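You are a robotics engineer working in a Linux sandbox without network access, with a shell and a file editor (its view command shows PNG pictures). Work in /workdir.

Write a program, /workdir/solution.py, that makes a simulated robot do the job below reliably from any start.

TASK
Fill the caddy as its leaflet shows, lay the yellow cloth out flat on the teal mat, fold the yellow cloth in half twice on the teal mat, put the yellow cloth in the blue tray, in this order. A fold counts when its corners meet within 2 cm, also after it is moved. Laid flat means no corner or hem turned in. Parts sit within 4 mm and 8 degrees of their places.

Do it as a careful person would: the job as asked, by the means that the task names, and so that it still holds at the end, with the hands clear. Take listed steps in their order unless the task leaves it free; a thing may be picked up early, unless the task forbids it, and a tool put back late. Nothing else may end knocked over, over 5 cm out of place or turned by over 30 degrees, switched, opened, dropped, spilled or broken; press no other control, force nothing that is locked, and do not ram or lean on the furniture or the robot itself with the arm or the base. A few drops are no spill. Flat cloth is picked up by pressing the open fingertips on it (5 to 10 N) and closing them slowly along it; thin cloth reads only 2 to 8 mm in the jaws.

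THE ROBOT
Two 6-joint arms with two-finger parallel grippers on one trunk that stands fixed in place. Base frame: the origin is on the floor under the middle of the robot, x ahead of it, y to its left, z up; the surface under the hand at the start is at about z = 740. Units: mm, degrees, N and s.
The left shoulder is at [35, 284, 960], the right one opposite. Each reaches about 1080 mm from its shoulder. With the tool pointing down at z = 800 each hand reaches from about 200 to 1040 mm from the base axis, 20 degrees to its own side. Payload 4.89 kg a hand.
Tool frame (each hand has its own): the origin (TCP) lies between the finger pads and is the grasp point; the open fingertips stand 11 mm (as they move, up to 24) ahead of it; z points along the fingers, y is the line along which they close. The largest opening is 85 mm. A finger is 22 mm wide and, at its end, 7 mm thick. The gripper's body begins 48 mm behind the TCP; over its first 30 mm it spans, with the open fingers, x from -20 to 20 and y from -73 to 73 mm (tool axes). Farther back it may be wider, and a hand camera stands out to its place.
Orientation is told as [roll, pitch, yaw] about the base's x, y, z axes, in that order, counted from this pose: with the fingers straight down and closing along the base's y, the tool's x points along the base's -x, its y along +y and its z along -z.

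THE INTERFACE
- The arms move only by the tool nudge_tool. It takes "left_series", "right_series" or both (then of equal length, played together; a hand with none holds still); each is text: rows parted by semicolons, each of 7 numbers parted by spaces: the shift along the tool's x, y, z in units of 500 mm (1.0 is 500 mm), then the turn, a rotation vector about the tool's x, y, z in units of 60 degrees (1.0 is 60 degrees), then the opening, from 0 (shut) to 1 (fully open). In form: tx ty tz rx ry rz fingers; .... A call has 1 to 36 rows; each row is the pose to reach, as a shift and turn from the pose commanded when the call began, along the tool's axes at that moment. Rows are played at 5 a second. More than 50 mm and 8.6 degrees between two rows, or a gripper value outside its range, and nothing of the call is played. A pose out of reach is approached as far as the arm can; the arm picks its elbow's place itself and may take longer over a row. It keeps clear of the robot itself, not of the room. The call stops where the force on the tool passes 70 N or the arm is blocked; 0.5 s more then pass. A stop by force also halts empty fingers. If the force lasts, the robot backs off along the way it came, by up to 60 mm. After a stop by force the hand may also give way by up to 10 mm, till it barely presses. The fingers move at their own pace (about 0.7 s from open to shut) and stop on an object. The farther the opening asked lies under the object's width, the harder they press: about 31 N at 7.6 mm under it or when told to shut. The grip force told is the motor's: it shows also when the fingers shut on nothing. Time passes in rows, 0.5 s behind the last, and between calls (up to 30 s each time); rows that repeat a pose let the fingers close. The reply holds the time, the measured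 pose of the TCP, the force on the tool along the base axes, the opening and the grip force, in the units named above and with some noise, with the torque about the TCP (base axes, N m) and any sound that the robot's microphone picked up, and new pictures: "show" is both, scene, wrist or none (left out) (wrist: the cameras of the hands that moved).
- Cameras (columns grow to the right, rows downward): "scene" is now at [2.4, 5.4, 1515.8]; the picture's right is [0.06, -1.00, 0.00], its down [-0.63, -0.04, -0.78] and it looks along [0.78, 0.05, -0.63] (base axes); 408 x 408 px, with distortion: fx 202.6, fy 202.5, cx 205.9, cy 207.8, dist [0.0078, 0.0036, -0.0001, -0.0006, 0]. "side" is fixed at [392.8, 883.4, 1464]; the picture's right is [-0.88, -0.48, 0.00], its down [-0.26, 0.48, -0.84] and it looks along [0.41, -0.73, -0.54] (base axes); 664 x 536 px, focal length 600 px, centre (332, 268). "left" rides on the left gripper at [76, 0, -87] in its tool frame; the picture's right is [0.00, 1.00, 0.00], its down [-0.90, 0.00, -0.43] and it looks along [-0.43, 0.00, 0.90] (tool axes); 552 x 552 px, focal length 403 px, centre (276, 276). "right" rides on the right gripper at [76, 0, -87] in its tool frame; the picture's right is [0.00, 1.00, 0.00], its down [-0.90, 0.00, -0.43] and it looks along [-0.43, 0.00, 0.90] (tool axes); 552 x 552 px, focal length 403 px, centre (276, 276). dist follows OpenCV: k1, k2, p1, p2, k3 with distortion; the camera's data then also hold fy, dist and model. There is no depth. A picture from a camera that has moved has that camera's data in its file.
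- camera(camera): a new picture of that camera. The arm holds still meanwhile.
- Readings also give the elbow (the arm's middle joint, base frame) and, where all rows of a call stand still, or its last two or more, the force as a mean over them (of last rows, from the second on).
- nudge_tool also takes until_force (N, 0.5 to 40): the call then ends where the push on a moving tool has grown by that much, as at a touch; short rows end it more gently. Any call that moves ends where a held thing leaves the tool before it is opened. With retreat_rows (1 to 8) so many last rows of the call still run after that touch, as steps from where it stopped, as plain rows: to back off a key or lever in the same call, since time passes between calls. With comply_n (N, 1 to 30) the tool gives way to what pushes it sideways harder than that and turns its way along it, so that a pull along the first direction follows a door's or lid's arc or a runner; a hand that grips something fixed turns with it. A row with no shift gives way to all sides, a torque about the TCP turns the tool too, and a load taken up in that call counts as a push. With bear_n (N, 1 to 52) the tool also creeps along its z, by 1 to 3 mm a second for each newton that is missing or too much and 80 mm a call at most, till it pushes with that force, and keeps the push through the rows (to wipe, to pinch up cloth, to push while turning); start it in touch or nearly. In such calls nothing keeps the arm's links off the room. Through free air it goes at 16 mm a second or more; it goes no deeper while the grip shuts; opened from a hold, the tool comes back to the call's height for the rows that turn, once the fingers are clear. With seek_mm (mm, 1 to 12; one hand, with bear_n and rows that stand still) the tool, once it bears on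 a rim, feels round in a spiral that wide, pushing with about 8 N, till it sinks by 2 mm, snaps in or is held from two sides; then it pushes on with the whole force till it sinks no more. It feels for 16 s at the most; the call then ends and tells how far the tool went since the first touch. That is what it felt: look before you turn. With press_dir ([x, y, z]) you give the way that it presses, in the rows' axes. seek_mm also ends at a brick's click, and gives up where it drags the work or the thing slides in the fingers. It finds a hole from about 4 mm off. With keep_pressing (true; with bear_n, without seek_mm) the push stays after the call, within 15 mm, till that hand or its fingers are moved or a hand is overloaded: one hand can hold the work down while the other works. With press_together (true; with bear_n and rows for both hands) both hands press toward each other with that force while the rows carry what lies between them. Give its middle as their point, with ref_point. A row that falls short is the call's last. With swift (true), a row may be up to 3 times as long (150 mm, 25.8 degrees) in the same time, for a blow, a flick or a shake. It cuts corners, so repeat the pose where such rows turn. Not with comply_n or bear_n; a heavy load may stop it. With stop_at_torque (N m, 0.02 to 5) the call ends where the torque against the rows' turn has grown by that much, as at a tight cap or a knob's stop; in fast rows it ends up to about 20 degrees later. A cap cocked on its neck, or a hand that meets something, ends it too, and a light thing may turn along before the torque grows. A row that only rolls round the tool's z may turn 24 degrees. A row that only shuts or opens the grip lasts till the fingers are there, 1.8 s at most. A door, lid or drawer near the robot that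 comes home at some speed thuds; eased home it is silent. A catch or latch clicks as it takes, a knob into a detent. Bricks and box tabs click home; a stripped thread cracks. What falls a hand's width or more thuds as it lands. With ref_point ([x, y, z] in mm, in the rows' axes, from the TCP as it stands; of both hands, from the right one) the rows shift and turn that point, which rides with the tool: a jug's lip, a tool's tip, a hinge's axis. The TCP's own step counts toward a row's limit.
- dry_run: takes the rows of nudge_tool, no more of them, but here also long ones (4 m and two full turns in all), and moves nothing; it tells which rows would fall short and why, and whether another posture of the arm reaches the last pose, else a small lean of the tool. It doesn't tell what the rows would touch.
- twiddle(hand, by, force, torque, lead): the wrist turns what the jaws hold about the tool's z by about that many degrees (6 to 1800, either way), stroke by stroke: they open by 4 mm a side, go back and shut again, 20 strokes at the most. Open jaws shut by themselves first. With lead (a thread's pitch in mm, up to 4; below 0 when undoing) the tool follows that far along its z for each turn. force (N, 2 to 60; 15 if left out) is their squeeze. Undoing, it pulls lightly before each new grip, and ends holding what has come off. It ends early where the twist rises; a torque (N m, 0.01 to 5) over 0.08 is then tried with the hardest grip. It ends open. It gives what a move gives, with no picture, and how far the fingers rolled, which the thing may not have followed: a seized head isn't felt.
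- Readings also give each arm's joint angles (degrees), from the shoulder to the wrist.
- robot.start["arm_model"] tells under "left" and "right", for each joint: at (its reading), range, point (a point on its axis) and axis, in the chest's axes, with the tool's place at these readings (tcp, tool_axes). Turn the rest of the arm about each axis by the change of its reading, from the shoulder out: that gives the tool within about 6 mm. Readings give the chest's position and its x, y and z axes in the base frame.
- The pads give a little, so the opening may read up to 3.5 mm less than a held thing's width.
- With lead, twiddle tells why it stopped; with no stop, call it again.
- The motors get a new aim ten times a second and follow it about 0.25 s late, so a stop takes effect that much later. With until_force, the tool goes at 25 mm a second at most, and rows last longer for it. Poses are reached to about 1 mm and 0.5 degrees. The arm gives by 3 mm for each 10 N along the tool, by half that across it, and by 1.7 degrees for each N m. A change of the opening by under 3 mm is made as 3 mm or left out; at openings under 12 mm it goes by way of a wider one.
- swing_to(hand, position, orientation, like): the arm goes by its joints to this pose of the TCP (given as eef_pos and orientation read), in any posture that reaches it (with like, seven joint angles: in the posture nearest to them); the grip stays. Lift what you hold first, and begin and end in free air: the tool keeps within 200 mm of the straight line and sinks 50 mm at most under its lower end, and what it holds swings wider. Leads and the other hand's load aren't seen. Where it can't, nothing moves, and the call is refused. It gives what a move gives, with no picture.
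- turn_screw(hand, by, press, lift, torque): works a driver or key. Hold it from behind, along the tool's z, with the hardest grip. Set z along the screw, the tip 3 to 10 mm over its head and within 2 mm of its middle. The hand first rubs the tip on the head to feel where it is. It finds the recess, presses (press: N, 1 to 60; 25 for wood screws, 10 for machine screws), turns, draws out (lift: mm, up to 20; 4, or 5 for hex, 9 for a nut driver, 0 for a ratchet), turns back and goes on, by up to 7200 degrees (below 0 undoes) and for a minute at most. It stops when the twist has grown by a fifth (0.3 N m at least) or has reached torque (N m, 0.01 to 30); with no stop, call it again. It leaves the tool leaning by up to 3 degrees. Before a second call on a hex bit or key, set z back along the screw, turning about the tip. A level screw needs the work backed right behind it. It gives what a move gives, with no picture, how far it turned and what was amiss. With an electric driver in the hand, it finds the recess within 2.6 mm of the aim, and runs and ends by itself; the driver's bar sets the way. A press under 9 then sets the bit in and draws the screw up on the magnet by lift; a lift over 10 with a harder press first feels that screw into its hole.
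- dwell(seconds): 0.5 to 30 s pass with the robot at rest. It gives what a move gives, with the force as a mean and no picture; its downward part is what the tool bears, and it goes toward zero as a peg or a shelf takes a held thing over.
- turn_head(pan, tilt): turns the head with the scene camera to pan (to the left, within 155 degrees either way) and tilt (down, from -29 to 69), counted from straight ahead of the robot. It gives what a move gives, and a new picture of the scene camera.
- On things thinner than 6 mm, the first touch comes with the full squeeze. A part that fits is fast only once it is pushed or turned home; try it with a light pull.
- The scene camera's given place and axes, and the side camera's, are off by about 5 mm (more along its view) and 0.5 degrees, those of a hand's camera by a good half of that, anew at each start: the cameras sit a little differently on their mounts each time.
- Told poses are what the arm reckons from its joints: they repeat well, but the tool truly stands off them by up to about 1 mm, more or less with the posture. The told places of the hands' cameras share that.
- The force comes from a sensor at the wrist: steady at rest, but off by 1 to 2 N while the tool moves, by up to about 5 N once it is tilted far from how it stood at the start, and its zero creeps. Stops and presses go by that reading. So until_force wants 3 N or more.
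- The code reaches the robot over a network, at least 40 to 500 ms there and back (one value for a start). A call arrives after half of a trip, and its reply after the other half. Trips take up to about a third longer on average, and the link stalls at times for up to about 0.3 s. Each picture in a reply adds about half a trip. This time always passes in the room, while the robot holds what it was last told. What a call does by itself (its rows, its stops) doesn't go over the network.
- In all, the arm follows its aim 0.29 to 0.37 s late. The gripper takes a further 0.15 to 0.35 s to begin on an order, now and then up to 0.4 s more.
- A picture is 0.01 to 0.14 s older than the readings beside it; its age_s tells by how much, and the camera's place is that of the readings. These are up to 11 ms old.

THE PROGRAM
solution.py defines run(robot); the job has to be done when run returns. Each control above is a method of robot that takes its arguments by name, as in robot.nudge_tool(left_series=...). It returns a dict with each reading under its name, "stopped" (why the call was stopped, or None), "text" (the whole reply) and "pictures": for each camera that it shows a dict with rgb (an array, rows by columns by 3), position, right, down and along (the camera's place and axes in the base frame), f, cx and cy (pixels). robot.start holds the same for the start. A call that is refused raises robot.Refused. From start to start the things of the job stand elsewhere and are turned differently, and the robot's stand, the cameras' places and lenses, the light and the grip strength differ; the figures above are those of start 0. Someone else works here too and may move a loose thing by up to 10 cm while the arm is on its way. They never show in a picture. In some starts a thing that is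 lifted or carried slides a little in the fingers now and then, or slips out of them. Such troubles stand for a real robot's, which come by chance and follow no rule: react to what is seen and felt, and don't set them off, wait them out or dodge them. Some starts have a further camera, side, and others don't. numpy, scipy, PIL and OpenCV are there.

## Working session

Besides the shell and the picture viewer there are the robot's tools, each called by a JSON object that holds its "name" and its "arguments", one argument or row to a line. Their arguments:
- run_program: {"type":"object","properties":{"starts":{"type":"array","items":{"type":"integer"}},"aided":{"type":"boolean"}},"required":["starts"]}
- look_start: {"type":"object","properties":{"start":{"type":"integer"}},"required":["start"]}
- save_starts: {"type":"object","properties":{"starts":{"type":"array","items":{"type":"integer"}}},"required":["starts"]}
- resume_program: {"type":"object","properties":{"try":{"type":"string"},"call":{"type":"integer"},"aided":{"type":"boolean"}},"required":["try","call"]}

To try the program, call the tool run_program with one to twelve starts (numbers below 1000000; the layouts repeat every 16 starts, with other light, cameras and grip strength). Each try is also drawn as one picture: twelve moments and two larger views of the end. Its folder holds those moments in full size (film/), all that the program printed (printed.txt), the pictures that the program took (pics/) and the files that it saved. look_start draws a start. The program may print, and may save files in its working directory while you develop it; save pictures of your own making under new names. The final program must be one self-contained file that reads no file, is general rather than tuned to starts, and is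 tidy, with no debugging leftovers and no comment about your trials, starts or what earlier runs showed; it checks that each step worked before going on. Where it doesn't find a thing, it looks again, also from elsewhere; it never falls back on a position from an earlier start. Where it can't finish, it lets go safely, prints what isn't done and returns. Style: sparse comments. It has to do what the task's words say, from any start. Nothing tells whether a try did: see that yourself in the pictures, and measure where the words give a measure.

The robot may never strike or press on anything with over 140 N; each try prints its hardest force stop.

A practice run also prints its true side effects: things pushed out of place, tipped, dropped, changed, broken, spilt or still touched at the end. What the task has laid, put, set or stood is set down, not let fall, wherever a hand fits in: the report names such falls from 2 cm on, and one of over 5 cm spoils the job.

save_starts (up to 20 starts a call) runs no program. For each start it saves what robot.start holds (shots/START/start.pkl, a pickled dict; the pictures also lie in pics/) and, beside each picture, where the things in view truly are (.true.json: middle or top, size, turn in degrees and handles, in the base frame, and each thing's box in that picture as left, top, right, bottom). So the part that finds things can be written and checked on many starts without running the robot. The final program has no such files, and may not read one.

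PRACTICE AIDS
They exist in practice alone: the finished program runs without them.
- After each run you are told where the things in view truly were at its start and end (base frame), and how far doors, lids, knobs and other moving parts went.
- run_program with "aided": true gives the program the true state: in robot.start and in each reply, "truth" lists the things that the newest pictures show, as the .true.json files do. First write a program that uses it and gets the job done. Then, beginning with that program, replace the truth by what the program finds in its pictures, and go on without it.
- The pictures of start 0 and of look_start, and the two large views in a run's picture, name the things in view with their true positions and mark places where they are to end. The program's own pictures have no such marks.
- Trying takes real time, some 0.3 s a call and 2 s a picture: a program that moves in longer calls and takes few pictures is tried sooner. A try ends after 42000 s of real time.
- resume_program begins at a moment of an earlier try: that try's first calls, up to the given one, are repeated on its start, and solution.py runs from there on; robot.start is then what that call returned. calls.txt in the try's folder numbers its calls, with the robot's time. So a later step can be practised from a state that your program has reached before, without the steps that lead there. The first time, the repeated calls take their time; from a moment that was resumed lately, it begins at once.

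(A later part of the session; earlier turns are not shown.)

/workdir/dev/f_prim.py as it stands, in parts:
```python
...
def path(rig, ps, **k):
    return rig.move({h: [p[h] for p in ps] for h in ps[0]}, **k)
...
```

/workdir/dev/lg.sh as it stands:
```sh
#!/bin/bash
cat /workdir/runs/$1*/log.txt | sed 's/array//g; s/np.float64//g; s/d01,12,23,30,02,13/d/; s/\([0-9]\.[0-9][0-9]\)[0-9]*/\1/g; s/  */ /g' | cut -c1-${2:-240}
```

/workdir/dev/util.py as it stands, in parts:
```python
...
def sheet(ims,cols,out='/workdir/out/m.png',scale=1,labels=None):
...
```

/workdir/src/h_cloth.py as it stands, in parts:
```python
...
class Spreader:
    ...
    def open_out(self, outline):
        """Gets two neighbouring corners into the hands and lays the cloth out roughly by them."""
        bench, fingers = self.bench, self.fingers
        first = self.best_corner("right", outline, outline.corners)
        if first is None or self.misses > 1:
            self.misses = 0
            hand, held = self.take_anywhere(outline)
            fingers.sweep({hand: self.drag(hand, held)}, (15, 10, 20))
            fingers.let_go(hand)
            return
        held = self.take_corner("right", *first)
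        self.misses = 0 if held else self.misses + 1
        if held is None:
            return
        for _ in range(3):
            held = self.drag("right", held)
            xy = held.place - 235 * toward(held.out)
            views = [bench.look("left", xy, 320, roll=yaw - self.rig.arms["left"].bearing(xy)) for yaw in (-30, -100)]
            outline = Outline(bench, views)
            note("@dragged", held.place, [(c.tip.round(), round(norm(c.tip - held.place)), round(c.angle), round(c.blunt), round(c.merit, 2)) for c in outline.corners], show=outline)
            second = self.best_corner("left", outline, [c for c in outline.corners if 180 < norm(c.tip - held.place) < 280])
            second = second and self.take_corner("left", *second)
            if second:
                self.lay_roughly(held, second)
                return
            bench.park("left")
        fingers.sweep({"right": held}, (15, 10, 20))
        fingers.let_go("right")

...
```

{"name": "run_program", "arguments": {
  "starts": [0,1,2,3,5,6,8,9,10,11,12,14],
  "aided": true
}}

```text
start 0: the program ran to its end; ended at 2656 s after 1365 calls; force stops 0; side effects: none; picture: runs/034_start0/film.png
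truly, at the start (base frame, mm): pouring caddy middle [871.0, 415.0, 762.0], turned 125.0 degrees; three-well mould middle [823.0, -18.0, 750.0], turned 68.0 degrees; pink silicone cup middle [654.0, -118.0, 773.0], turned -98.0 degrees; pink mica pot middle [838.0, 134.0, 762.0], turned 105.0 degrees; pink stirring rod middle [633.0, 283.0, 800.0], turned 4.0 degrees; white silicone cup middle [962.0, 85.0, 773.0], turned 92.0 degrees; white mica pot middle [765.0, 91.0, 762.0], turned -23.0 degrees; white stirring rod middle [629.0, 339.0, 800.0], turned 4.0 degrees; yellow cloth middle [979.0, -329.0, 760.0], its own corners [[910.0, -360.0, 743.0], [994.0, -433.0, 750.0], [1000.0, -312.0, 784.0], [946.0, -191.0, 741.0]], 27% lying open; teal mat top [820.0, 0.0, 742.0], turned -90.0 degrees; pour tray top [730.0, -335.0, 744.0], turned -90.0 degrees; rod block middle [631.0, 311.0, 757.0], turned -86.0 degrees; blue tray middle [730.0, -335.0, 751.0], turned -90.0 degrees
truly, at the end (base frame, mm): pouring caddy middle [871.0, 415.0, 762.0], turned 125.0 degrees; three-well mould middle [910.0, 442.0, 760.0], turned 125.0 degrees; pink silicone cup middle [881.0, 327.0, 783.0], turned -73.0 degrees; pink mica pot middle [959.0, 372.0, 772.0], turned 90.0 degrees; pink stirring rod middle [845.0, 367.0, 807.0], turned 8.0 degrees; white silicone cup middle [792.0, 456.0, 783.0], turned 77.0 degrees; white mica pot middle [860.0, 513.0, 772.0], turned -28.0 degrees; white stirring rod middle [816.0, 406.0, 807.0], turned -1.0 degrees; yellow cloth middle [781.0, -24.0, 746.0], its own corners [[642.0, 128.0, 743.0], [673.0, -131.0, 744.0], [912.0, -176.0, 752.0], [855.0, 39.0, 743.0]], 85% lying open; teal mat top [820.0, 0.0, 742.0], turned -90.0 degrees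; pour tray top [731.0, -344.0, 744.0], turned -90.0 degrees; rod block middle [631.0, 311.0, 757.0], turned -86.0 degrees; blue tray middle [731.0, -344.0, 751.0], turned -90.0 degrees
solution.py", line 1708, in run
    flat = self.spreader.run()
  File "solution.py", line 1515, in run
    raise Trouble("the cloth will not lie flat")
<run_path>.Trouble: the cloth will not lie flat

start 1: the program ran to its end; ended at 792 s after 407 calls; force stops 0; side effects: none; picture: runs/034_start1/film.png
truly, at the start (base frame, mm): pouring caddy middle [867.0, 452.0, 762.0], turned -172.0 degrees; three-well mould middle [768.0, 32.0, 750.0], turned -7.0 degrees; pink silicone cup middle [750.0, 111.0, 773.0], turned 74.0 degrees; pink mica pot middle [704.0, -55.0, 762.0], turned 145.0 degrees; pink stirring rod middle [663.0, 392.0, 800.0], turned -19.0 degrees; white silicone cup middle [860.0, 281.0, 773.0], turned 78.0 degrees; white mica pot middle [760.0, 190.0, 762.0], turned -24.0 degrees; white stirring rod middle [681.0, 445.0, 800.0], turned -19.0 degrees; yellow cloth middle [964.0, -273.0, 759.0], its own corners [[906.0, -261.0, 741.0], [949.0, -367.0, 741.0], [938.0, -366.0, 764.0], [1051.0, -158.0, 741.0]], 28% lying open; teal mat top [820.0, 100.0, 742.0], turned -90.0 degrees; pour tray top [730.0, -235.0, 744.0], turned -90.0 degrees; blue tray middle [730.0, -235.0, 751.0], turned -90.0 degrees; rod block middle [672.0, 418.0, 757.0], turned -109.0 degrees
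truly, at the end (base frame, mm): pouring caddy middle [867.0, 452.0, 762.0], turned -172.0 degrees; three-well mould middle [861.0, 497.0, 760.0], turned -172.0 degrees; pink silicone cup middle [950.0, 421.0, 783.0], turned 91.0 degrees; pink mica pot middle [945.0, 510.0, 772.0], turned -168.0 degrees; pink stirring rod middle [897.0, 405.0, 807.0], turned 19.0 degrees; white silicone cup middle [794.0, 399.0, 783.0], turned 85.0 degrees; white mica pot middle [775.0, 487.0, 772.0], turned 24.0 degrees; white stirring rod middle [850.0, 399.0, 807.0], turned 29.0 degrees; yellow cloth middle [736.0, -243.0, 750.0], its own corners [[811.0, -182.0, 745.0], [789.0, -191.0, 753.0], [805.0, -183.0, 764.0], [795.0, -181.0, 745.0]], 25% lying open; teal mat top [820.0, 100.0, 742.0], turned -90.0 degrees; pour tray top [730.0, -235.0, 744.0], turned -90.0 degrees; rod block middle [672.0, 418.0, 757.0], turned -109.0 degrees; blue tray middle [730.0, -235.0, 751.0], turned -90.0 degrees

start 2: the program did not end by itself; ended at 453 s after 211 calls; force stops 0; side effects: pour cloth is still touched; picture: runs/034_start2/film.png
truly, at the start (base frame, mm): pouring caddy middle [872.0, 392.0, 762.0], turned -68.0 degrees; three-well mould middle [881.0, 78.0, 750.0], turned -19.0 degrees; pink silicone cup middle [729.0, 196.0, 773.0], turned -57.0 degrees; pink mica pot middle [854.0, -30.0, 762.0], turned -94.0 degrees; pink stirring rod middle [669.0, 284.0, 800.0], turned -21.0 degrees; white silicone cup middle [700.0, -109.0, 773.0], turned -5.0 degrees; white mica pot middle [870.0, 175.0, 762.0], turned -87.0 degrees; white stirring rod middle [689.0, 337.0, 800.0], turned -21.0 degrees; yellow cloth middle [958.0, -337.0, 766.0],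 its own corners [[901.0, -353.0, 746.0], [967.0, -440.0, 749.0], [917.0, -349.0, 783.0], [956.0, -204.0, 741.0]], 22% lying open; teal mat top [820.0, 0.0, 742.0], turned -90.0 degrees; pour tray top [730.0, -335.0, 744.0], turned -90.0 degrees; rod block middle [679.0, 311.0, 757.0], turned -111.0 degrees; blue tray middle [730.0, -335.0, 751.0], turned -90.0 degrees
truly, at the end (base frame, mm): pouring caddy middle [872.0, 392.0, 762.0], turned -68.0 degrees; three-well mould middle [828.0, 375.0, 760.0], turned -68.0 degrees; pink silicone cup middle [881.0, 479.0, 783.0], turned -69.0 degrees; pink mica pot middle [796.0, 454.0, 772.0], turned -113.0 degrees; pink stirring rod middle [910.0, 433.0, 807.0], turned -129.0 degrees; white silicone cup middle [939.0, 336.0, 783.0], turned -3.0 degrees; white mica pot middle [860.0, 295.0, 772.0], turned -116.0 degrees; white stirring rod middle [926.0, 388.0, 807.0], turned -170.0 degrees; yellow cloth middle [684.0, -88.0, 764.0], its own corners [[687.0, -18.0, 743.0], [660.0, -8.0, 743.0], [702.0, -197.0, 823.0], [721.0, 0.0, 772.0]], 28% lying open; teal mat top [820.0, 0.0, 742.0], turned -90.0 degrees; pour tray top [729.0, -343.0, 744.0], turned -89.0 degrees; blue tray middle [729.0, -343.0, 751.0], turned -89.0 degrees; rod block middle [679.0, 311.0, 757.0], turned -111.0 degrees

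start 3: the program ran to its end; ended at 1990 s after 1063 calls; force stops 0; side effects: none; picture: runs/034_start3/film.png
truly, at the start (base frame, mm): pouring caddy middle [857.0, 603.0, 762.0], turned 168.0 degrees; three-well mould middle [876.0, 88.0, 750.0], turned -162.0 degrees; pink silicone cup middle [886.0, 303.0, 773.0], turned 136.0 degrees; pink mica pot middle [726.0, 116.0, 762.0], turned -56.0 degrees; pink stirring rod middle [634.0, 433.0, 800.0], turned -1.0 degrees; white silicone cup middle [675.0, 349.0, 773.0], turned -83.0 degrees; white mica pot middle [735.0, 225.0, 762.0], turned 131.0 degrees; white stirring rod middle [635.0, 489.0, 800.0], turned -1.0 degrees; yellow cloth middle [959.0, -214.0, 761.0], its own corners [[880.0, -217.0, 741.0], [910.0, -323.0, 752.0], [971.0, -279.0, 795.0], [999.0, -83.0, 741.0]], 30% lying open; teal mat top [820.0, 150.0, 742.0], turned -90.0 degrees; pour tray top [730.0, -185.0, 744.0], turned -90.0 degrees; rod block middle [634.0, 461.0, 757.0], turned -91.0 degrees; blue tray middle [730.0, -185.0, 751.0], turned -90.0 degrees
truly, at the end (base frame, mm): pouring caddy middle [857.0, 603.0, 762.0], turned 168.0 degrees; three-well mould middle [867.0, 649.0, 760.0], turned 168.0 degrees; pink silicone cup middle [924.0, 545.0, 783.0], turned 154.0 degrees; pink mica pot middle [950.0, 632.0, 772.0], turned -29.0 degrees; pink stirring rod middle [869.0, 549.0, 807.0], turned 17.0 degrees; white silicone cup middle [772.0, 579.0, 783.0], turned -63.0 degrees; white mica pot middle [782.0, 668.0, 772.0], turned 159.0 degrees; white stirring rod middle [822.0, 559.0, 807.0], turned 8.0 degrees; yellow cloth middle [846.0, 118.0, 747.0], its own corners [[776.0, 290.0, 743.0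], [741.0, 42.0, 762.0], [872.0, -29.0, 747.0], [824.0, 190.0, 749.0]], 64% lying open; teal mat top [820.0, 150.0, 742.0], turned -90.0 degrees; pour tray top [730.0, -186.0, 744.0], turned -90.0 degrees; rod block middle [634.0, 461.0, 757.0], turned -91.0 degrees; blue tray middle [730.0, -186.0, 751.0], turned -90.0 degrees
solution.py", line 1708, in run
    flat = self.spreader.run()
  File "solution.py", line 1515, in run
    raise Trouble("the cloth will not lie flat")
<run_path>.Trouble: the cloth will not lie flat

start 5: the program ran to its end; ended at 1964 s after 970 calls; force stops 0; side effects: none; picture: runs/034_start5/film.png
truly, at the start (base frame, mm): pouring caddy middle [894.0, 521.0, 762.0], turned 104.0 degrees; three-well mould middle [755.0, 160.0, 750.0], turned -10.0 degrees; pink silicone cup middle [707.0, 57.0, 773.0], turned -32.0 degrees; pink mica pot middle [969.0, 168.0, 762.0], turned 134.0 degrees; pink stirring rod middle [652.0, 350.0, 800.0], turned -8.0 degrees; white silicone cup middle [799.0, -57.0, 773.0], turned -155.0 degrees; white mica pot middle [705.0, 236.0, 762.0], turned 54.0 degrees; white stirring rod middle [660.0, 406.0, 800.0], turned -8.0 degrees; yellow cloth middle [975.0, -199.0, 758.0], its own corners [[913.0, -185.0, 741.0], [937.0, -309.0, 741.0], [969.0, -299.0, 741.0], [1067.0, -85.0, 741.0]], 31% lying open; teal mat top [820.0, 100.0, 742.0], turned -90.0 degrees; pour tray top [730.0, -235.0, 744.0], turned -90.0 degrees; rod block middle [656.0, 378.0, 757.0], turned -98.0 degrees; blue tray middle [730.0, -235.0, 751.0], turned -90.0 degrees
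truly, at the end (base frame, mm): pouring caddy middle [894.0, 521.0, 762.0], turned 104.0 degrees; three-well mould middle [940.0, 533.0, 760.0], turned 104.0 degrees; pink silicone cup middle [873.0, 435.0, 783.0], turned -38.0 degrees; pink mica pot middle [961.0, 450.0, 772.0], turned 108.0 degrees; pink stirring rod middle [851.0, 485.0, 807.0], turned -4.0 degrees; white silicone cup middle [834.0, 587.0, 783.0], turned -80.0 degrees; white mica pot middle [918.0, 616.0, 772.0], turned 128.0 degrees; white stirring rod middle [840.0, 533.0, 807.0], turned 6.0 degrees; yellow cloth middle [873.0, 106.0, 750.0], its own corners [[805.0, -42.0, 759.0], [762.0, 74.0, 743.0], [921.0, 263.0, 748.0], [829.0, 212.0, 743.0]], 39% lying open; teal mat top [820.0, 100.0, 742.0], turned -90.0 degrees; pour tray top [732.0, -279.0, 744.0], turned -87.0 degrees; rod block middle [656.0, 378.0, 757.0], turned -98.0 degrees; blue tray middle [732.0, -279.0, 751.0], turned -87.0 degrees; caddy leaflet middle [1152.0, 432.0, 873.0], turned -92.0 degrees
solution.py", line 1708, in run
    flat = self.spreader.run()
  File "solution.py", line 1515, in run
    raise Trouble("the cloth will not lie flat")
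<run_path>.Trouble: the cloth will not lie flat

start 6: the program ran to its end; ended at 1949 s after 932 calls; force stops 0; side effects: pour tray was pushed out of place; pour tray was dropped, not set down; picture: runs/034_start6/film.png
truly, at the start (base frame, mm): pouring caddy middle [906.0, 602.0, 762.0], turned -97.0 degrees; three-well mould middle [874.0, 244.0, 750.0], turned -80.0 degrees; pink silicone cup middle [783.0, 276.0, 773.0], turned 179.0 degrees; pink mica pot middle [906.0, 110.0, 762.0], turned -49.0 degrees; pink stirring rod middle [685.0, 500.0, 800.0], turned -28.0 degrees; white silicone cup middle [688.0, 347.0, 773.0], turned -108.0 degrees; white mica pot middle [723.0, 63.0, 762.0], turned -12.0 degrees; white stirring rod middle [712.0, 550.0, 800.0], turned -28.0 degrees; yellow cloth middle [959.0, -151.0, 762.0], its own corners [[894.0, -136.0, 741.0], [931.0, -242.0, 756.0], [1002.0, -158.0, 767.0], [1000.0, -22.0, 741.0]], 25% lying open; teal mat top [820.0, 200.0, 742.0], turned -90.0 degrees; pour tray top [730.0, -135.0, 744.0], turned -90.0 degrees; rod block middle [698.0, 525.0, 757.0], turned -118.0 degrees; blue tray middle [730.0, -135.0, 751.0], turned -90.0 degrees
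truly, at the end (base frame, mm): pouring caddy middle [906.0, 602.0, 762.0], turned -97.0 degrees; three-well mould middle [860.0, 608.0, 760.0], turned -97.0 degrees; pink silicone cup middle [957.0, 675.0, 783.0], turned -136.0 degrees; pink mica pot middle [869.0, 693.0, 772.0], turned 15.0 degrees; pink stirring rod middle [959.0, 619.0, 807.0], turned 105.0 degrees; white silicone cup middle [939.0, 520.0, 783.0], turned -84.0 degrees; white mica pot middle [850.0, 522.0, 772.0], turned 62.0 degrees; white stirring rod middle [953.0, 573.0, 807.0], turned 96.0 degrees; yellow cloth middle [726.0, -78.0, 754.0], its own corners [[662.0, -71.0, 741.0], [689.0, -25.0, 749.0], [668.0, -196.0, 748.0], [712.0, -51.0, 742.0]], 25% lying open; teal mat top [820.0, 200.0, 742.0], turned -90.0 degrees; pour tray top [652.0, 378.0, 765.0], turned -45.0 degrees; rod block middle [698.0, 525.0, 757.0], turned -118.0 degrees; blue tray middle [651.0, 378.0, 772.0], turned -45.0 degrees
solution.py", line 1708, in run
    flat = self.spreader.run()
  File "solution.py", line 1515, in run
    raise Trouble("the cloth will not lie flat")
<run_path>.Trouble: the cloth will not lie flat

start 8: the program ran to its end; ended at 1773 s after 992 calls; force stops 0; side effects: none; picture: runs/034_start8/film.png
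truly, at the start (base frame, mm): pouring caddy middle [869.0, 429.0, 762.0], turned 25.0 degrees; three-well mould middle [798.0, 189.0, 750.0], turned 57.0 degrees; pink silicone cup middle [678.0, 8.0, 773.0], turned -138.0 degrees; pink mica pot middle [901.0, 15.0, 762.0], turned -165.0 degrees; pink stirring rod middle [659.0, 371.0, 800.0], turned -9.0 degrees; white silicone cup middle [646.0, 181.0, 773.0], turned 12.0 degrees; white mica pot middle [792.0, 15.0, 762.0], turned 128.0 degrees; white stirring rod middle [667.0, 426.0, 800.0], turned -9.0 degrees; yellow cloth middle [955.0, -251.0, 757.0], its own corners [[892.0, -263.0, 741.0], [957.0, -366.0, 741.0], [973.0, -349.0, 762.0], [1005.0, -122.0, 742.0]], 31% lying open; teal mat top [820.0, 50.0, 742.0], turned -90.0 degrees; pour tray top [730.0, -285.0, 744.0], turned -90.0 degrees; rod block middle [663.0, 398.0, 757.0], turned -99.0 degrees; blue tray middle [730.0, -285.0, 751.0], turned -90.0 degrees
truly, at the end (base frame, mm): pouring caddy middle [869.0, 429.0, 762.0], turned 25.0 degrees; three-well mould middle [890.0, 387.0, 760.0], turned 25.0 degrees; pink silicone cup middle [781.0, 434.0, 783.0], turned -103.0 degrees; pink mica pot middle [811.0, 351.0, 772.0], turned -140.0 degrees; pink stirring rod middle [826.0, 464.0, 807.0], turned -34.0 degrees; white silicone cup middle [922.0, 501.0, 783.0], turned 38.0 degrees; white mica pot middle [967.0, 424.0, 772.0], turned 154.0 degrees; white stirring rod middle [870.0, 485.0, 807.0], turned -44.0 degrees; yellow cloth middle [886.0, 22.0, 754.0], its own corners [[909.0, 176.0, 755.0], [895.0, -3.0, 742.0], [920.0, -92.0, 743.0], [917.0, 80.0, 770.0]], 23% lying open; teal mat top [820.0, 50.0, 742.0], turned -90.0 degrees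; caddy leaflet middle [1150.0, 284.0, 873.0], turned -87.0 degrees; blue tray middle [730.0, -294.0, 751.0], turned -89.0 degrees; rod block middle [663.0, 398.0, 757.0], turned -98.0 degrees
solution.py", line 1708, in run
    flat = self.spreader.run()
  File "solution.py", line 1515, in run
    raise Trouble("the cloth will not lie flat")
<run_path>.Trouble: the cloth will not lie flat

start 9: the program ran to its end; ended at 2263 s after 1101 calls; force stops 0; side effects: none; picture: runs/034_start9/film.png
truly, at the start (base frame, mm): pouring caddy middle [871.0, 410.0, 762.0], turned 151.0 degrees; three-well mould middle [885.0, -43.0, 750.0], turned -154.0 degrees; pink silicone cup middle [823.0, 49.0, 773.0], turned -89.0 degrees; pink mica pot middle [836.0, 208.0, 762.0], turned -71.0 degrees; pink stirring rod middle [677.0, 318.0, 800.0], turned 17.0 degrees; white silicone cup middle [763.0, -40.0, 773.0], turned -80.0 degrees; white mica pot middle [896.0, 91.0, 762.0], turned 126.0 degrees; white stirring rod middle [661.0, 372.0, 800.0], turned 17.0 degrees; yellow cloth middle [960.0, -227.0, 759.0], its own corners [[908.0, -252.0, 744.0], [992.0, -316.0, 742.0], [963.0, -274.0, 775.0], [976.0, -96.0, 741.0]], 27% lying open; teal mat top [820.0, 100.0, 742.0], turned -90.0 degrees; pour tray top [730.0, -235.0, 744.0], turned -90.0 degrees; rod block middle [669.0, 345.0, 757.0], turned -73.0 degrees; blue tray middle [730.0, -235.0, 751.0], turned -90.0 degrees
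truly, at the end (base frame, mm): pouring caddy middle [871.0, 410.0, 762.0], turned 151.0 degrees; pink silicone cup middle [919.0, 336.0, 783.0], turned -67.0 degrees; white silicone cup middle [782.0, 412.0, 783.0], turned -48.0 degrees; white mica pot middle [818.0, 492.0, 772.0], turned 137.0 degrees; yellow cloth middle [849.0, 79.0, 747.0], its own corners [[734.0, -72.0, 744.0], [756.0, 179.0, 769.0], [881.0, 220.0, 744.0], [948.0, -35.0, 748.0]], 68% lying open; teal mat top [820.0, 100.0, 742.0], turned -90.0 degrees; pour tray top [730.0, -234.0, 744.0], turned -90.0 degrees; blue tray middle [730.0, -234.0, 751.0], turned -90.0 degrees; rod block middle [669.0, 345.0, 757.0], turned -73.0 degrees; caddy leaflet middle [1138.0, 476.0, 873.0], turned -88.0 degrees
solution.py", line 1708, in run
    flat = self.spreader.run()
  File "solution.py", line 1515, in run
    raise Trouble("the cloth will not lie flat")
<run_path>.Trouble: the cloth will not lie flat

start 10: the program ran to its end; ended at 2932 s after 1301 calls; force stops 0; side effects: none; picture: runs/034_start10/film.png
truly, at the start (base frame, mm): pouring caddy middle [911.0, 379.0, 762.0], turned -98.0 degrees; three-well mould middle [624.0, -85.0, 750.0], turned -128.0 degrees; pink silicone cup middle [897.0, -70.0, 773.0], turned -158.0 degrees; pink mica pot middle [830.0, 149.0, 762.0], turned 12.0 degrees; pink stirring rod middle [684.0, 283.0, 800.0], turned 15.0 degrees; white silicone cup middle [740.0, -137.0, 773.0], turned -103.0 degrees; white mica pot middle [758.0, -47.0, 762.0], turned -63.0 degrees; white stirring rod middle [669.0, 338.0, 800.0], turned 15.0 degrees; yellow cloth middle [938.0, -380.0, 765.0], its own corners [[866.0, -401.0, 742.0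], [942.0, -492.0, 746.0], [889.0, -453.0, 769.0], [926.0, -274.0, 741.0]], 21% lying open; teal mat top [820.0, 0.0, 742.0], turned -90.0 degrees; pour tray top [730.0, -335.0, 744.0], turned -90.0 degrees; rod block middle [676.0, 311.0, 757.0], turned -75.0 degrees; blue tray middle [730.0, -335.0, 751.0], turned -90.0 degrees
truly, at the end (base frame, mm): pouring caddy middle [911.0, 379.0, 762.0], turned -98.0 degrees; three-well mould middle [866.0, 385.0, 760.0], turned -98.0 degrees; pink silicone cup middle [963.0, 450.0, 783.0], turned -86.0 degrees; pink mica pot middle [876.0, 470.0, 772.0], turned 79.0 degrees; pink stirring rod middle [964.0, 397.0, 807.0], turned 157.0 degrees; white silicone cup middle [943.0, 296.0, 783.0], turned -41.0 degrees; white mica pot middle [854.0, 300.0, 772.0], turned 49.0 degrees; white stirring rod middle [957.0, 349.0, 807.0], turned 137.0 degrees; yellow cloth middle [785.0, 12.0, 745.0], its own corners [[919.0, 151.0, 755.0], [645.0, 143.0, 744.0], [647.0, -143.0, 743.0], [925.0, -112.0, 743.0]], 92% lying open; teal mat top [820.0, 0.0, 742.0], turned -90.0 degrees; pour tray top [730.0, -335.0, 744.0], turned -90.0 degrees; rod block middle [676.0, 311.0, 757.0], turned -75.0 degrees; blue tray middle [730.0, -335.0, 751.0], turned -90.0 degrees
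r(bench).run()
    ~~~~~~~~~~~~~~~~~^^
  File "solution.py", line 1715, in run
    raise Trouble("the cloth is not folded and in the tray")
<run_path>.Trouble: the cloth is not folded and in the tray

start 11: the program ran to its end; ended at 1980 s after 1073 calls; force stops 0; side effects: none; picture: runs/034_start11/film.png
truly, at the start (base frame, mm): pouring caddy middle [874.0, 144.0, 762.0], turned 143.0 degrees; three-well mould middle [943.0, -182.0, 750.0], turned -42.0 degrees; pink silicone cup middle [784.0, -338.0, 773.0], turned 67.0 degrees; pink mica pot middle [784.0, -256.0, 762.0], turned 27.0 degrees; pink stirring rod middle [630.0, 22.0, 800.0], turned -5.0 degrees; white silicone cup middle [872.0, -64.0, 773.0], turned 111.0 degrees; white mica pot middle [771.0, -146.0, 762.0], turned 103.0 degrees; white stirring rod middle [635.0, 78.0, 800.0], turned -5.0 degrees; yellow cloth middle [1008.0, -530.0, 767.0], its own corners [[928.0, -543.0, 749.0], [989.0, -647.0, 748.0], [1004.0, -607.0, 780.0], [997.0, -400.0, 741.0]], 21% lying open; teal mat top [820.0, -200.0, 742.0], turned -90.0 degrees; pour tray top [730.0, -535.0, 744.0], turned -90.0 degrees; rod block middle [633.0, 50.0, 757.0], turned -95.0 degrees; blue tray middle [730.0, -535.0, 751.0], turned -90.0 degrees
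truly, at the end (base frame, mm): pouring caddy middle [874.0, 144.0, 762.0], turned 143.0 degrees; three-well mould middle [901.0, 181.0, 760.0], turned 144.0 degrees; pink silicone cup middle [911.0, 64.0, 783.0], turned 90.0 degrees; pink mica pot middle [971.0, 130.0, 772.0], turned 58.0 degrees; white silicone cup middle [786.0, 157.0, 783.0], turned 121.0 degrees; white mica pot middle [833.0, 233.0, 772.0], turned 126.0 degrees; yellow cloth middle [852.0, -145.0, 749.0], its own corners [[916.0, -252.0, 754.0], [776.0, -243.0, 747.0], [776.0, -3.0, 760.0], [834.0, -66.0, 749.0]], 39% lying open; teal mat top [820.0, -200.0, 742.0], turned -90.0 degrees; pour tray top [730.0, -535.0, 744.0], turned -90.0 degrees; rod block middle [633.0, 51.0, 757.0], turned -95.0 degrees; caddy leaflet middle [1164.0, 37.0, 873.0], turned -89.0 degrees; blue tray middle [730.0, -535.0, 751.0], turned -90.0 degrees
solution.py", line 1708, in run
    flat = self.spreader.run()
  File "solution.py", line 1515, in run
    raise Trouble("the cloth will not lie flat")
<run_path>.Trouble: the cloth will not lie flat

start 12: the program ran to its end; ended at 109 s after 53 calls; force stops 0; side effects: pour mould is still touched; picture: runs/034_start12/film.png
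truly, at the start (base frame, mm): pouring caddy middle [889.0, 602.0, 762.0], turned 113.0 degrees; three-well mould middle [864.0, 256.0, 750.0], turned 130.0 degrees; pink silicone cup middle [755.0, 335.0, 773.0], turned -108.0 degrees; pink mica pot middle [757.0, 64.0, 762.0], turned 136.0 degrees; pink stirring rod middle [675.0, 451.0, 800.0], turned -3.0 degrees; white silicone cup middle [638.0, 193.0, 773.0], turned 22.0 degrees; white mica pot middle [764.0, 219.0, 762.0], turned 32.0 degrees; white stirring rod middle [678.0, 507.0, 800.0], turned -3.0 degrees; yellow cloth middle [1006.0, -96.0, 763.0], its own corners [[933.0, -108.0, 741.0], [1002.0, -208.0, 748.0], [972.0, -177.0, 767.0], [1030.0, 46.0, 745.0]], 23% lying open; teal mat top [820.0, 200.0, 742.0], turned -90.0 degrees; pour tray top [730.0, -135.0, 744.0], turned -90.0 degrees; blue tray middle [730.0, -135.0, 751.0], turned -90.0 degrees; rod block middle [676.0, 479.0, 757.0], turned -93.0 degrees
truly, at the end (base frame, mm): pouring caddy middle [889.0, 602.0, 762.0], turned 113.0 degrees; three-well mould middle [932.0, 620.0, 760.0], turned 113.0 degrees; pink silicone cup middle [755.0, 335.0, 773.0], turned -108.0 degrees; pink mica pot middle [757.0, 64.0, 762.0], turned 136.0 degrees; pink stirring rod middle [675.0, 451.0, 800.0], turned -3.0 degrees; white silicone cup middle [638.0, 193.0, 773.0], turned 22.0 degrees; white mica pot middle [764.0, 219.0, 762.0], turned 32.0 degrees; white stirring rod middle [678.0, 507.0, 800.0], turned -3.0 degrees; yellow cloth middle [1006.0, -96.0, 763.0], its own corners [[933.0, -108.0, 741.0], [1002.0, -208.0, 748.0], [972.0, -177.0, 767.0], [1030.0, 46.0, 745.0]], 23% lying open; teal mat top [820.0, 200.0, 742.0], turned -90.0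 degrees; pour tray top [730.0, -135.0, 744.0], turned -90.0 degrees; caddy leaflet middle [1152.0, 510.0, 873.0], turned -86.0 degrees; rod block middle [676.0, 479.0, 757.0], turned -93.0 degrees; blue tray middle [730.0, -135.0, 751.0], turned -90.0 degrees
.gap(hand)), hold and hold.part, hold and hold.load())
  File "solution.py", line 652, in route
    raise Trouble(f"no free way for the {hand} hand")
<run_path>.Trouble: no free way for the left hand

start 14: the program ran to its end; ended at 2342 s after 1293 calls; force stops 0; side effects: none; picture: runs/034_start14/film.png
truly, at the start (base frame, mm): pouring caddy middle [852.0, 527.0, 762.0], turned -167.0 degrees; three-well mould middle [892.0, 170.0, 750.0], turned 21.0 degrees; pink silicone cup middle [903.0, 333.0, 773.0], turned 5.0 degrees; pink mica pot middle [736.0, 61.0, 762.0], turned -141.0 degrees; pink stirring rod middle [666.0, 520.0, 800.0], turned -9.0 degrees; white silicone cup middle [732.0, 235.0, 773.0], turned -31.0 degrees; white mica pot middle [846.0, 250.0, 762.0], turned 179.0 degrees; white stirring rod middle [674.0, 576.0, 800.0], turned -9.0 degrees; yellow cloth middle [996.0, -112.0, 762.0], its own corners [[936.0, -151.0, 743.0], [1026.0, -217.0, 753.0], [964.0, -186.0, 774.0], [970.0, 19.0, 748.0]], 21% lying open; teal mat top [820.0, 200.0, 742.0], turned -90.0 degrees; pour tray top [730.0, -135.0, 744.0], turned -90.0 degrees; rod block middle [670.0, 548.0, 757.0], turned -99.0 degrees; blue tray middle [730.0, -135.0, 751.0], turned -90.0 degrees
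truly, at the end (base frame, mm): pouring caddy middle [852.0, 527.0, 762.0], turned -167.0 degrees; three-well mould middle [842.0, 573.0, 760.0], turned -167.0 degrees; pink silicone cup middle [937.0, 504.0, 783.0], turned 17.0 degrees; pink mica pot middle [926.0, 592.0, 772.0], turned -98.0 degrees; pink stirring rod middle [887.0, 484.0, 807.0], turned 24.0 degrees; white silicone cup middle [785.0, 469.0, 783.0], turned -18.0 degrees; white mica pot middle [758.0, 554.0, 772.0], turned -129.0 degrees; white stirring rod middle [840.0, 473.0, 807.0], turned 34.0 degrees; yellow cloth middle [876.0, 150.0, 754.0], its own corners [[890.0, 59.0, 775.0], [786.0, 196.0, 764.0], [893.0, 267.0, 758.0], [820.0, 70.0, 755.0]], 30% lying open; teal mat top [820.0, 200.0, 742.0], turned -90.0 degrees; pour tray top [730.0, -135.0, 744.0], turned -90.0 degrees; blue tray middle [730.0, -135.0, 751.0], turned -90.0 degrees; caddy leaflet middle [1133.0, 504.0, 873.0], turned -84.0 degrees; rod block middle [670.0, 548.0, 757.0], turned -99.0 degrees
solution.py", line 1708, in run
    flat = self.spreader.run()
  File "solution.py", line 1515, in run
    raise Trouble("the cloth will not lie flat")
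<run_path>.Trouble: the cloth will not lie flat
```

```bash
cd /workdir && cat > dev/cl.py <<'E'
import sys,glob,re
# cl.py RUN START [from to]: the cloth stage in short
for d in sorted(glob.glob(f'/workdir/runs/{sys.argv[1]}_start{sys.argv[2]}')):
    L=open(d+'/log.txt').read().split('\n'); k=next((i for i,l in enumerate(L) if 'FILLED' in l),0); print('==',d[-8:])
    a,b=(int(sys.argv[3]),int(sys.argv[4])) if len(sys.argv)>4 else (0,9999)
    for l in L[k:]:
        m=re.match(r'\[(\d+) \S+ \S+\] (\S+) ?(.*?) ?\| ?(.*)',l)
        if not m: 
            if 'Error' in l or 'Trouble' in l: print(l[:150])
            continue
        n,tag,rest,T=m.groups()
        if tag in('press','closed','stretch','hem','@@swept') or not a<=int(n)<=b: continue
        T=T.replace(', ',',').replace('T ','')
        if tag=='@see': rest=' '.join(rest.split()[:2])+' '+' '.join(re.findall(r', (\d\.?\d*)\)',rest)); 
        elif tag=='@dragged': rest=' '.join(f'{x}:{y}' for x,y in re.findall(r'\], (\d+), \d+, \d+, ([\d.]+)\)',rest))
        elif tag=='@@taken': rest=re.sub(r'\.\d+','',rest).replace("'",'').replace(', ',','); T=''
        elif tag=='@hover': rest=re.sub(r'(\d\d)\.\d+',r'\1',rest); T=''
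        print(n,tag.strip('@'),rest[:130],T)
E
python3 dev/cl.py 034 1; python3 dev/cl.py 034 0 0 620; tail -4 runs/034_start2/log.txt | cut -c1-300; cat runs/034_start2/printed.txt | tail -5
```

```text
== 4_start1
135 FILLED  
140 corners right [([1051, -162], (0.92), (8.2), 24), ([900, -254], (0.49), (4.8), 0), ([893, -328], (0.45), (4.5), 0)] 
142 hover ([1049 , -158], (0.77)) 
152 taken [(right,[1041,-218],(104),(14),24,(740),2)] 
162 dragged  [[736,22,754],[785,30,744],[683,30,746],[696,-104,796]] o=0.3 d=51,102,144,139,54,169
162 corners left [([850, 37], (0.79), (4.6), 0), ([787, 68], (0.3), (4.3), 0)] 
164 hover ([850 , 37], (0.89)) 
171 taken [(left,[813,-7 ],(68),(-21),0,(743),3)] 
189 taut 188.23 0.95 
204 hover [([827, 243], (0.30)), ([727, -24], (1.0))] 
214 taken [(left,[870,201],159,249,0,(743),2),(right,[787,-20],159,69,0,(743),2)] 
248 hover [([914, 253 ], (1.0)), ([936, -36 ], (1.0))] 
258 taken [(left,[861,224],4,-85,0,(743),2),(right,[879,-16],4,94,16,(743),2)] 
291 hover [([929, 229 ], (1.0)), ([935 , -54], (1.0))] 
302 taken [(left,[875,204 ],1,-88,0,(743),2),(right,[879,-31],1,91,8,(742),2)] 
343 taken [(left,[785,203],180,270,0,(743),2),(right,[788,-35],180,90,0,(742),2)] 
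355 folded [299.6 147 ] 0.95 [[806,-64,745],[785,211,750],[813,221,754],[793,-70,746]] o=0.49 d=276,30,292,14,285,281
357 centre [741.5 81.2] [740.3 80.8] [741 83.1] True [[806,-64,745],[785,211,750],[813,221,754],[793,-70,746]] o=0.49 d=276,30,292,14,285,281
363 taken [(right,[740,80],-90,-0,0,(743),2)] 
374 folded [159.4 145.3] 0.88 [[789,119,744],[715,117,751],[774,124,751],[780,114,743]] o=0.26 d=74,59,14,10,17,66
374 slide 69.01 -46.78 [[789,119,744],[715,117,751],[774,124,751],[780,114,743]] o=0.26 d=74,59,14,10,17,66
387 slide -23.10 -42.27 [[696,122,744],[619,125,755],[682,127,750],[688,117,743]] o=0.24 d=78,63,14,9,16,70
392 gripped 2.9 [[694,116,744],[618,124,755],[681,121,750],[686,112,743]] o=0.25 d=77,63,12,9,15,70
397 tray [0.6 0.1 0 -0.2 0 0 ] (1.0, 0.41) [[834,-185,812],[849,-187,836],[857,-173,823],[833,-190,822]] o=0.07 d=28,21,29,11,28,21
406 folded [149.3 145.2] 0.90 [[811,-182,745],[789,-191,753],[805,-183,764],[795,-181,745]] o=0.25 d=25,21,22,16,20,14
407 DONE  
== 4_start0
118 FILLED  
123 corners right [([999, -437], (0.98), (6.7), 8), ([946, -194], (1.0), (5.3), 0), ([915, -348], (0.3), (4.8), 0)] 
125 hover ([945, -192], (1.0)) 
132 taken [(right,[939,-249],(68),(-21),0,(741),2)] 
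142 dragged  [[691,4,743],[812,80,745],[613,-5,741],[713,-192,780]] o=0.37 d=143,216,216,201,79,292
142 corners left [([614, -3], (1.0), (5.7), 0)] 
144 hover ([614, -2.8], (1.0)) 
153 taken [(left,[679 ,0],(194),(284),0,(743),2)] 
177 taut 260.08 2.84 
192 hover [([909, 152], (1.0)), ([910, -143], (1.0))] 
201 taken [(left,[854,128],0,-89,0,(743),2),(right,[855,-119],0,90,0,(744),7)] 
234 hover [([940, 145], (1.0)), ([889, -147], (1.0))] 
245 taken [(left,[881,131],-9,-99,0,(743),2),(right,[839,-114],-9,80,0,(744),2)] 
277 hover [([933, 145 ], (1.0)), ([932, -148], (1.0))] 
288 taken [(left,[878,121],-0,-90,0,(743),2),(right,[877,-124],-0,89,0,(744),2)] 
320 hover [([938, 145], (1.0)), ([934 , -147], (1.0))] 
331 taken [(left,[883,122 ],-0,-90,0,(742),2),(right,[879,-122],-0,89,0,(744),2)] 
363 hover [([938, 145], (1.0)), ([935, -147], (1.0))] 
374 taken [(left,[883,122 ],-0,-90,0,(742),2),(right,[880,-122],-0,89,0,(744),2)] 
407 hover [([937, 144], (1.0)), ([935, -146], (1.0))] 
418 taken [(left,[882,121],-0,-90,0,(742),2),(right,[880,-122],-0,89,0,(744),2)] 
451 hover [([686, 157], (1.0)), ([668, -132], (1.0))] 
462 taken [(left,[740,129],176,266,0,(742),2),(right,[724,-111],176,86,0,(744),2)] 
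505 taken [(left,[781,128],181,271,0,(742),2),(right,[787,-111],181,91,0,(743),2)] 
517 folded [309.7 149 ] 0.93 [[809,-151,743],[813,137,752],[782,162,744],[815,-133,744]] o=0.51 d=288,41,297,19,314,270
519 centre [741.8 5.3] [741.8 4.9] [741.1 2 ] True [[809,-151,743],[813,137,752],[782,162,744],[815,-133,744]] o=0.51 d=288,41,297,19,314,270
525 taken [(right,[741,4],-90,-0,0,(744),2)] 
536 folded [167.8 143.3] 0.88 [[800,75,743],[798,44,752],[785,49,747],[742,40,743]] o=0.27 d=32,15,44,68,30,57
536 slide 75.12 -8.16 [[800,75,743],[798,44,752],[785,49,747],[742,40,743]] o=0.27 d=32,15,44,68,30,57
545 slide -24.82 -11.29 [[702,75,743],[699,44,751],[689,49,747],[645,40,743]] o=0.26 d=32,12,45,67,29,55
550 gripped 2.7 [[701,74,743],[696,44,751],[687,49,747],[643,40,743]] o=0.26 d=31,11,45,67,29,54
555 tray [-14.7 -0 0 0 0 0 ] (1.0, 0.28) [[832,-260,797],[857,-283,812],[850,-270,821],[815,-335,763]] o=0.11 d=37,17,94,84,32,83
558 tray [15.7 0.1 0 -0 0 0 ] (1.0, 0.31) [[814,-262,798],[840,-284,813],[833,-271,822],[799,-336,764]] o=0.1 d=37,17,94,83,32,82
561 tray [3.1 0.1 0 -0 0 0 ] (1.0, 0.3) [[837,-260,798],[859,-284,813],[852,-271,822],[817,-333,763]] o=0.1 d=36,17,92,83,30,82
577 folded [176 189.2] 0.74 [[817,-249,745],[809,-277,754],[800,-266,750],[857,-338,763]] o=0.31 d=30,15,93,99,25,78
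578 SETBACK the fold is not even [[817,-249,745],[809,-277,754],[800,-266,750],[857,-338,763]] o=0.31 d=30,15,93,99,25,78
597 corners right [([856, -330], (0.72), inf, None), ([818, -250], (0.94), (9.1), 0), ([672, -274], (0.74), (5.0), 0), ([668, -398], (0.99), ( 
599 hover ([667, -401], (1.0)) 
608 taken [(right,[694,-350 ],(-85),(4),0,(747),4)] 
618 dragged  [[742,-84,743],[777,-97,752],[763,-78,755],[778,-74,743]] o=0.18 d=38,24,20,37,25,25
618 corners left [] 
 raise Trouble("the cloth will not lie flat")
<run_path>.Trouble: the cloth will not lie flat
[203 438s 1422r] @@swept (0, 70, 30) [(3.1, [716.4, -201.2, 835 , 8.7, 4.8, 29.3])] | T [[687, -21, 743], [660, -6, 756], [702, -197, 823], [729, 0, 764]] o=0.28 d=34,207,207,51,194,70
[207 445s 1474r] @dragged [716.2 -189.2] [([741, -32], 159, 152, 0, (0.0)), ([726, 1], 191, 131, 1, (0.08)), ([662, 29], 225, 122, 1, (0.27)), ([590, -5], 223, 99, 2, (0.93)), ([648, -191], 69, 48, 1, (0.15))] | T [[687, -21, 743], [660, -7, 756], [702, -197, 823], [728, -1, 764]] o=0.28 d=33,206,20
[207 445s 1475r] corners left [([662, 29], (0.27), (4.5), 0), ([590, -5], (0.93), (4.9), 0)] | 
[209 447s 1494r] @hover ([589.6, -5.3], (0.97)) | T [[687, -21, 743], [660, -7, 756], [702, -197, 823], [728, -1, 764]] o=0.28 d=33,206,206,50,194,69
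```

```bash
cd /workdir && cat > dev/os.py <<'E'
import sys; sys.path.remove('/workdir/dev') if '/workdir/dev' in sys.path else 0
E
rm dev/os.py; cat > dev/osheet.py <<'E'
import sys,os,re; sys.path.insert(0,'/workdir/dev')
from util import *
# osheet.py RUN STARTS TAGS [first count cols scale]: outline drawings
run,starts,tags=sys.argv[1:4]; a=sys.argv[4:]+['0','99','8','.42'][len(sys.argv)-4:]
ims=[];lab=[]
for s in starts.split(','):
    d=f'/workdir/runs/{run}_start{s}'; ns=[int(m[0]) for m in re.findall(r'^\[(\d+) \S+ \S+\] @(%s) '%tags,open(d+'/log.txt').read(),re.M)]
    ns=[n for n in ns if os.path.exists(f'{d}/o_{n:04d}.jpg')][int(a[0]):][:int(a[1])]
    for n in ns: ims.append(f'{d}/o_{n:04d}.jpg'); lab.append(f'{s}:{n}')
sheet(ims,int(a[2]),scale=float(a[3]),labels=lab)
E
python3 dev/osheet.py 034 0,3,8,9 'see|dragged' 0 12 8 .45
```

```text
(no output)
```

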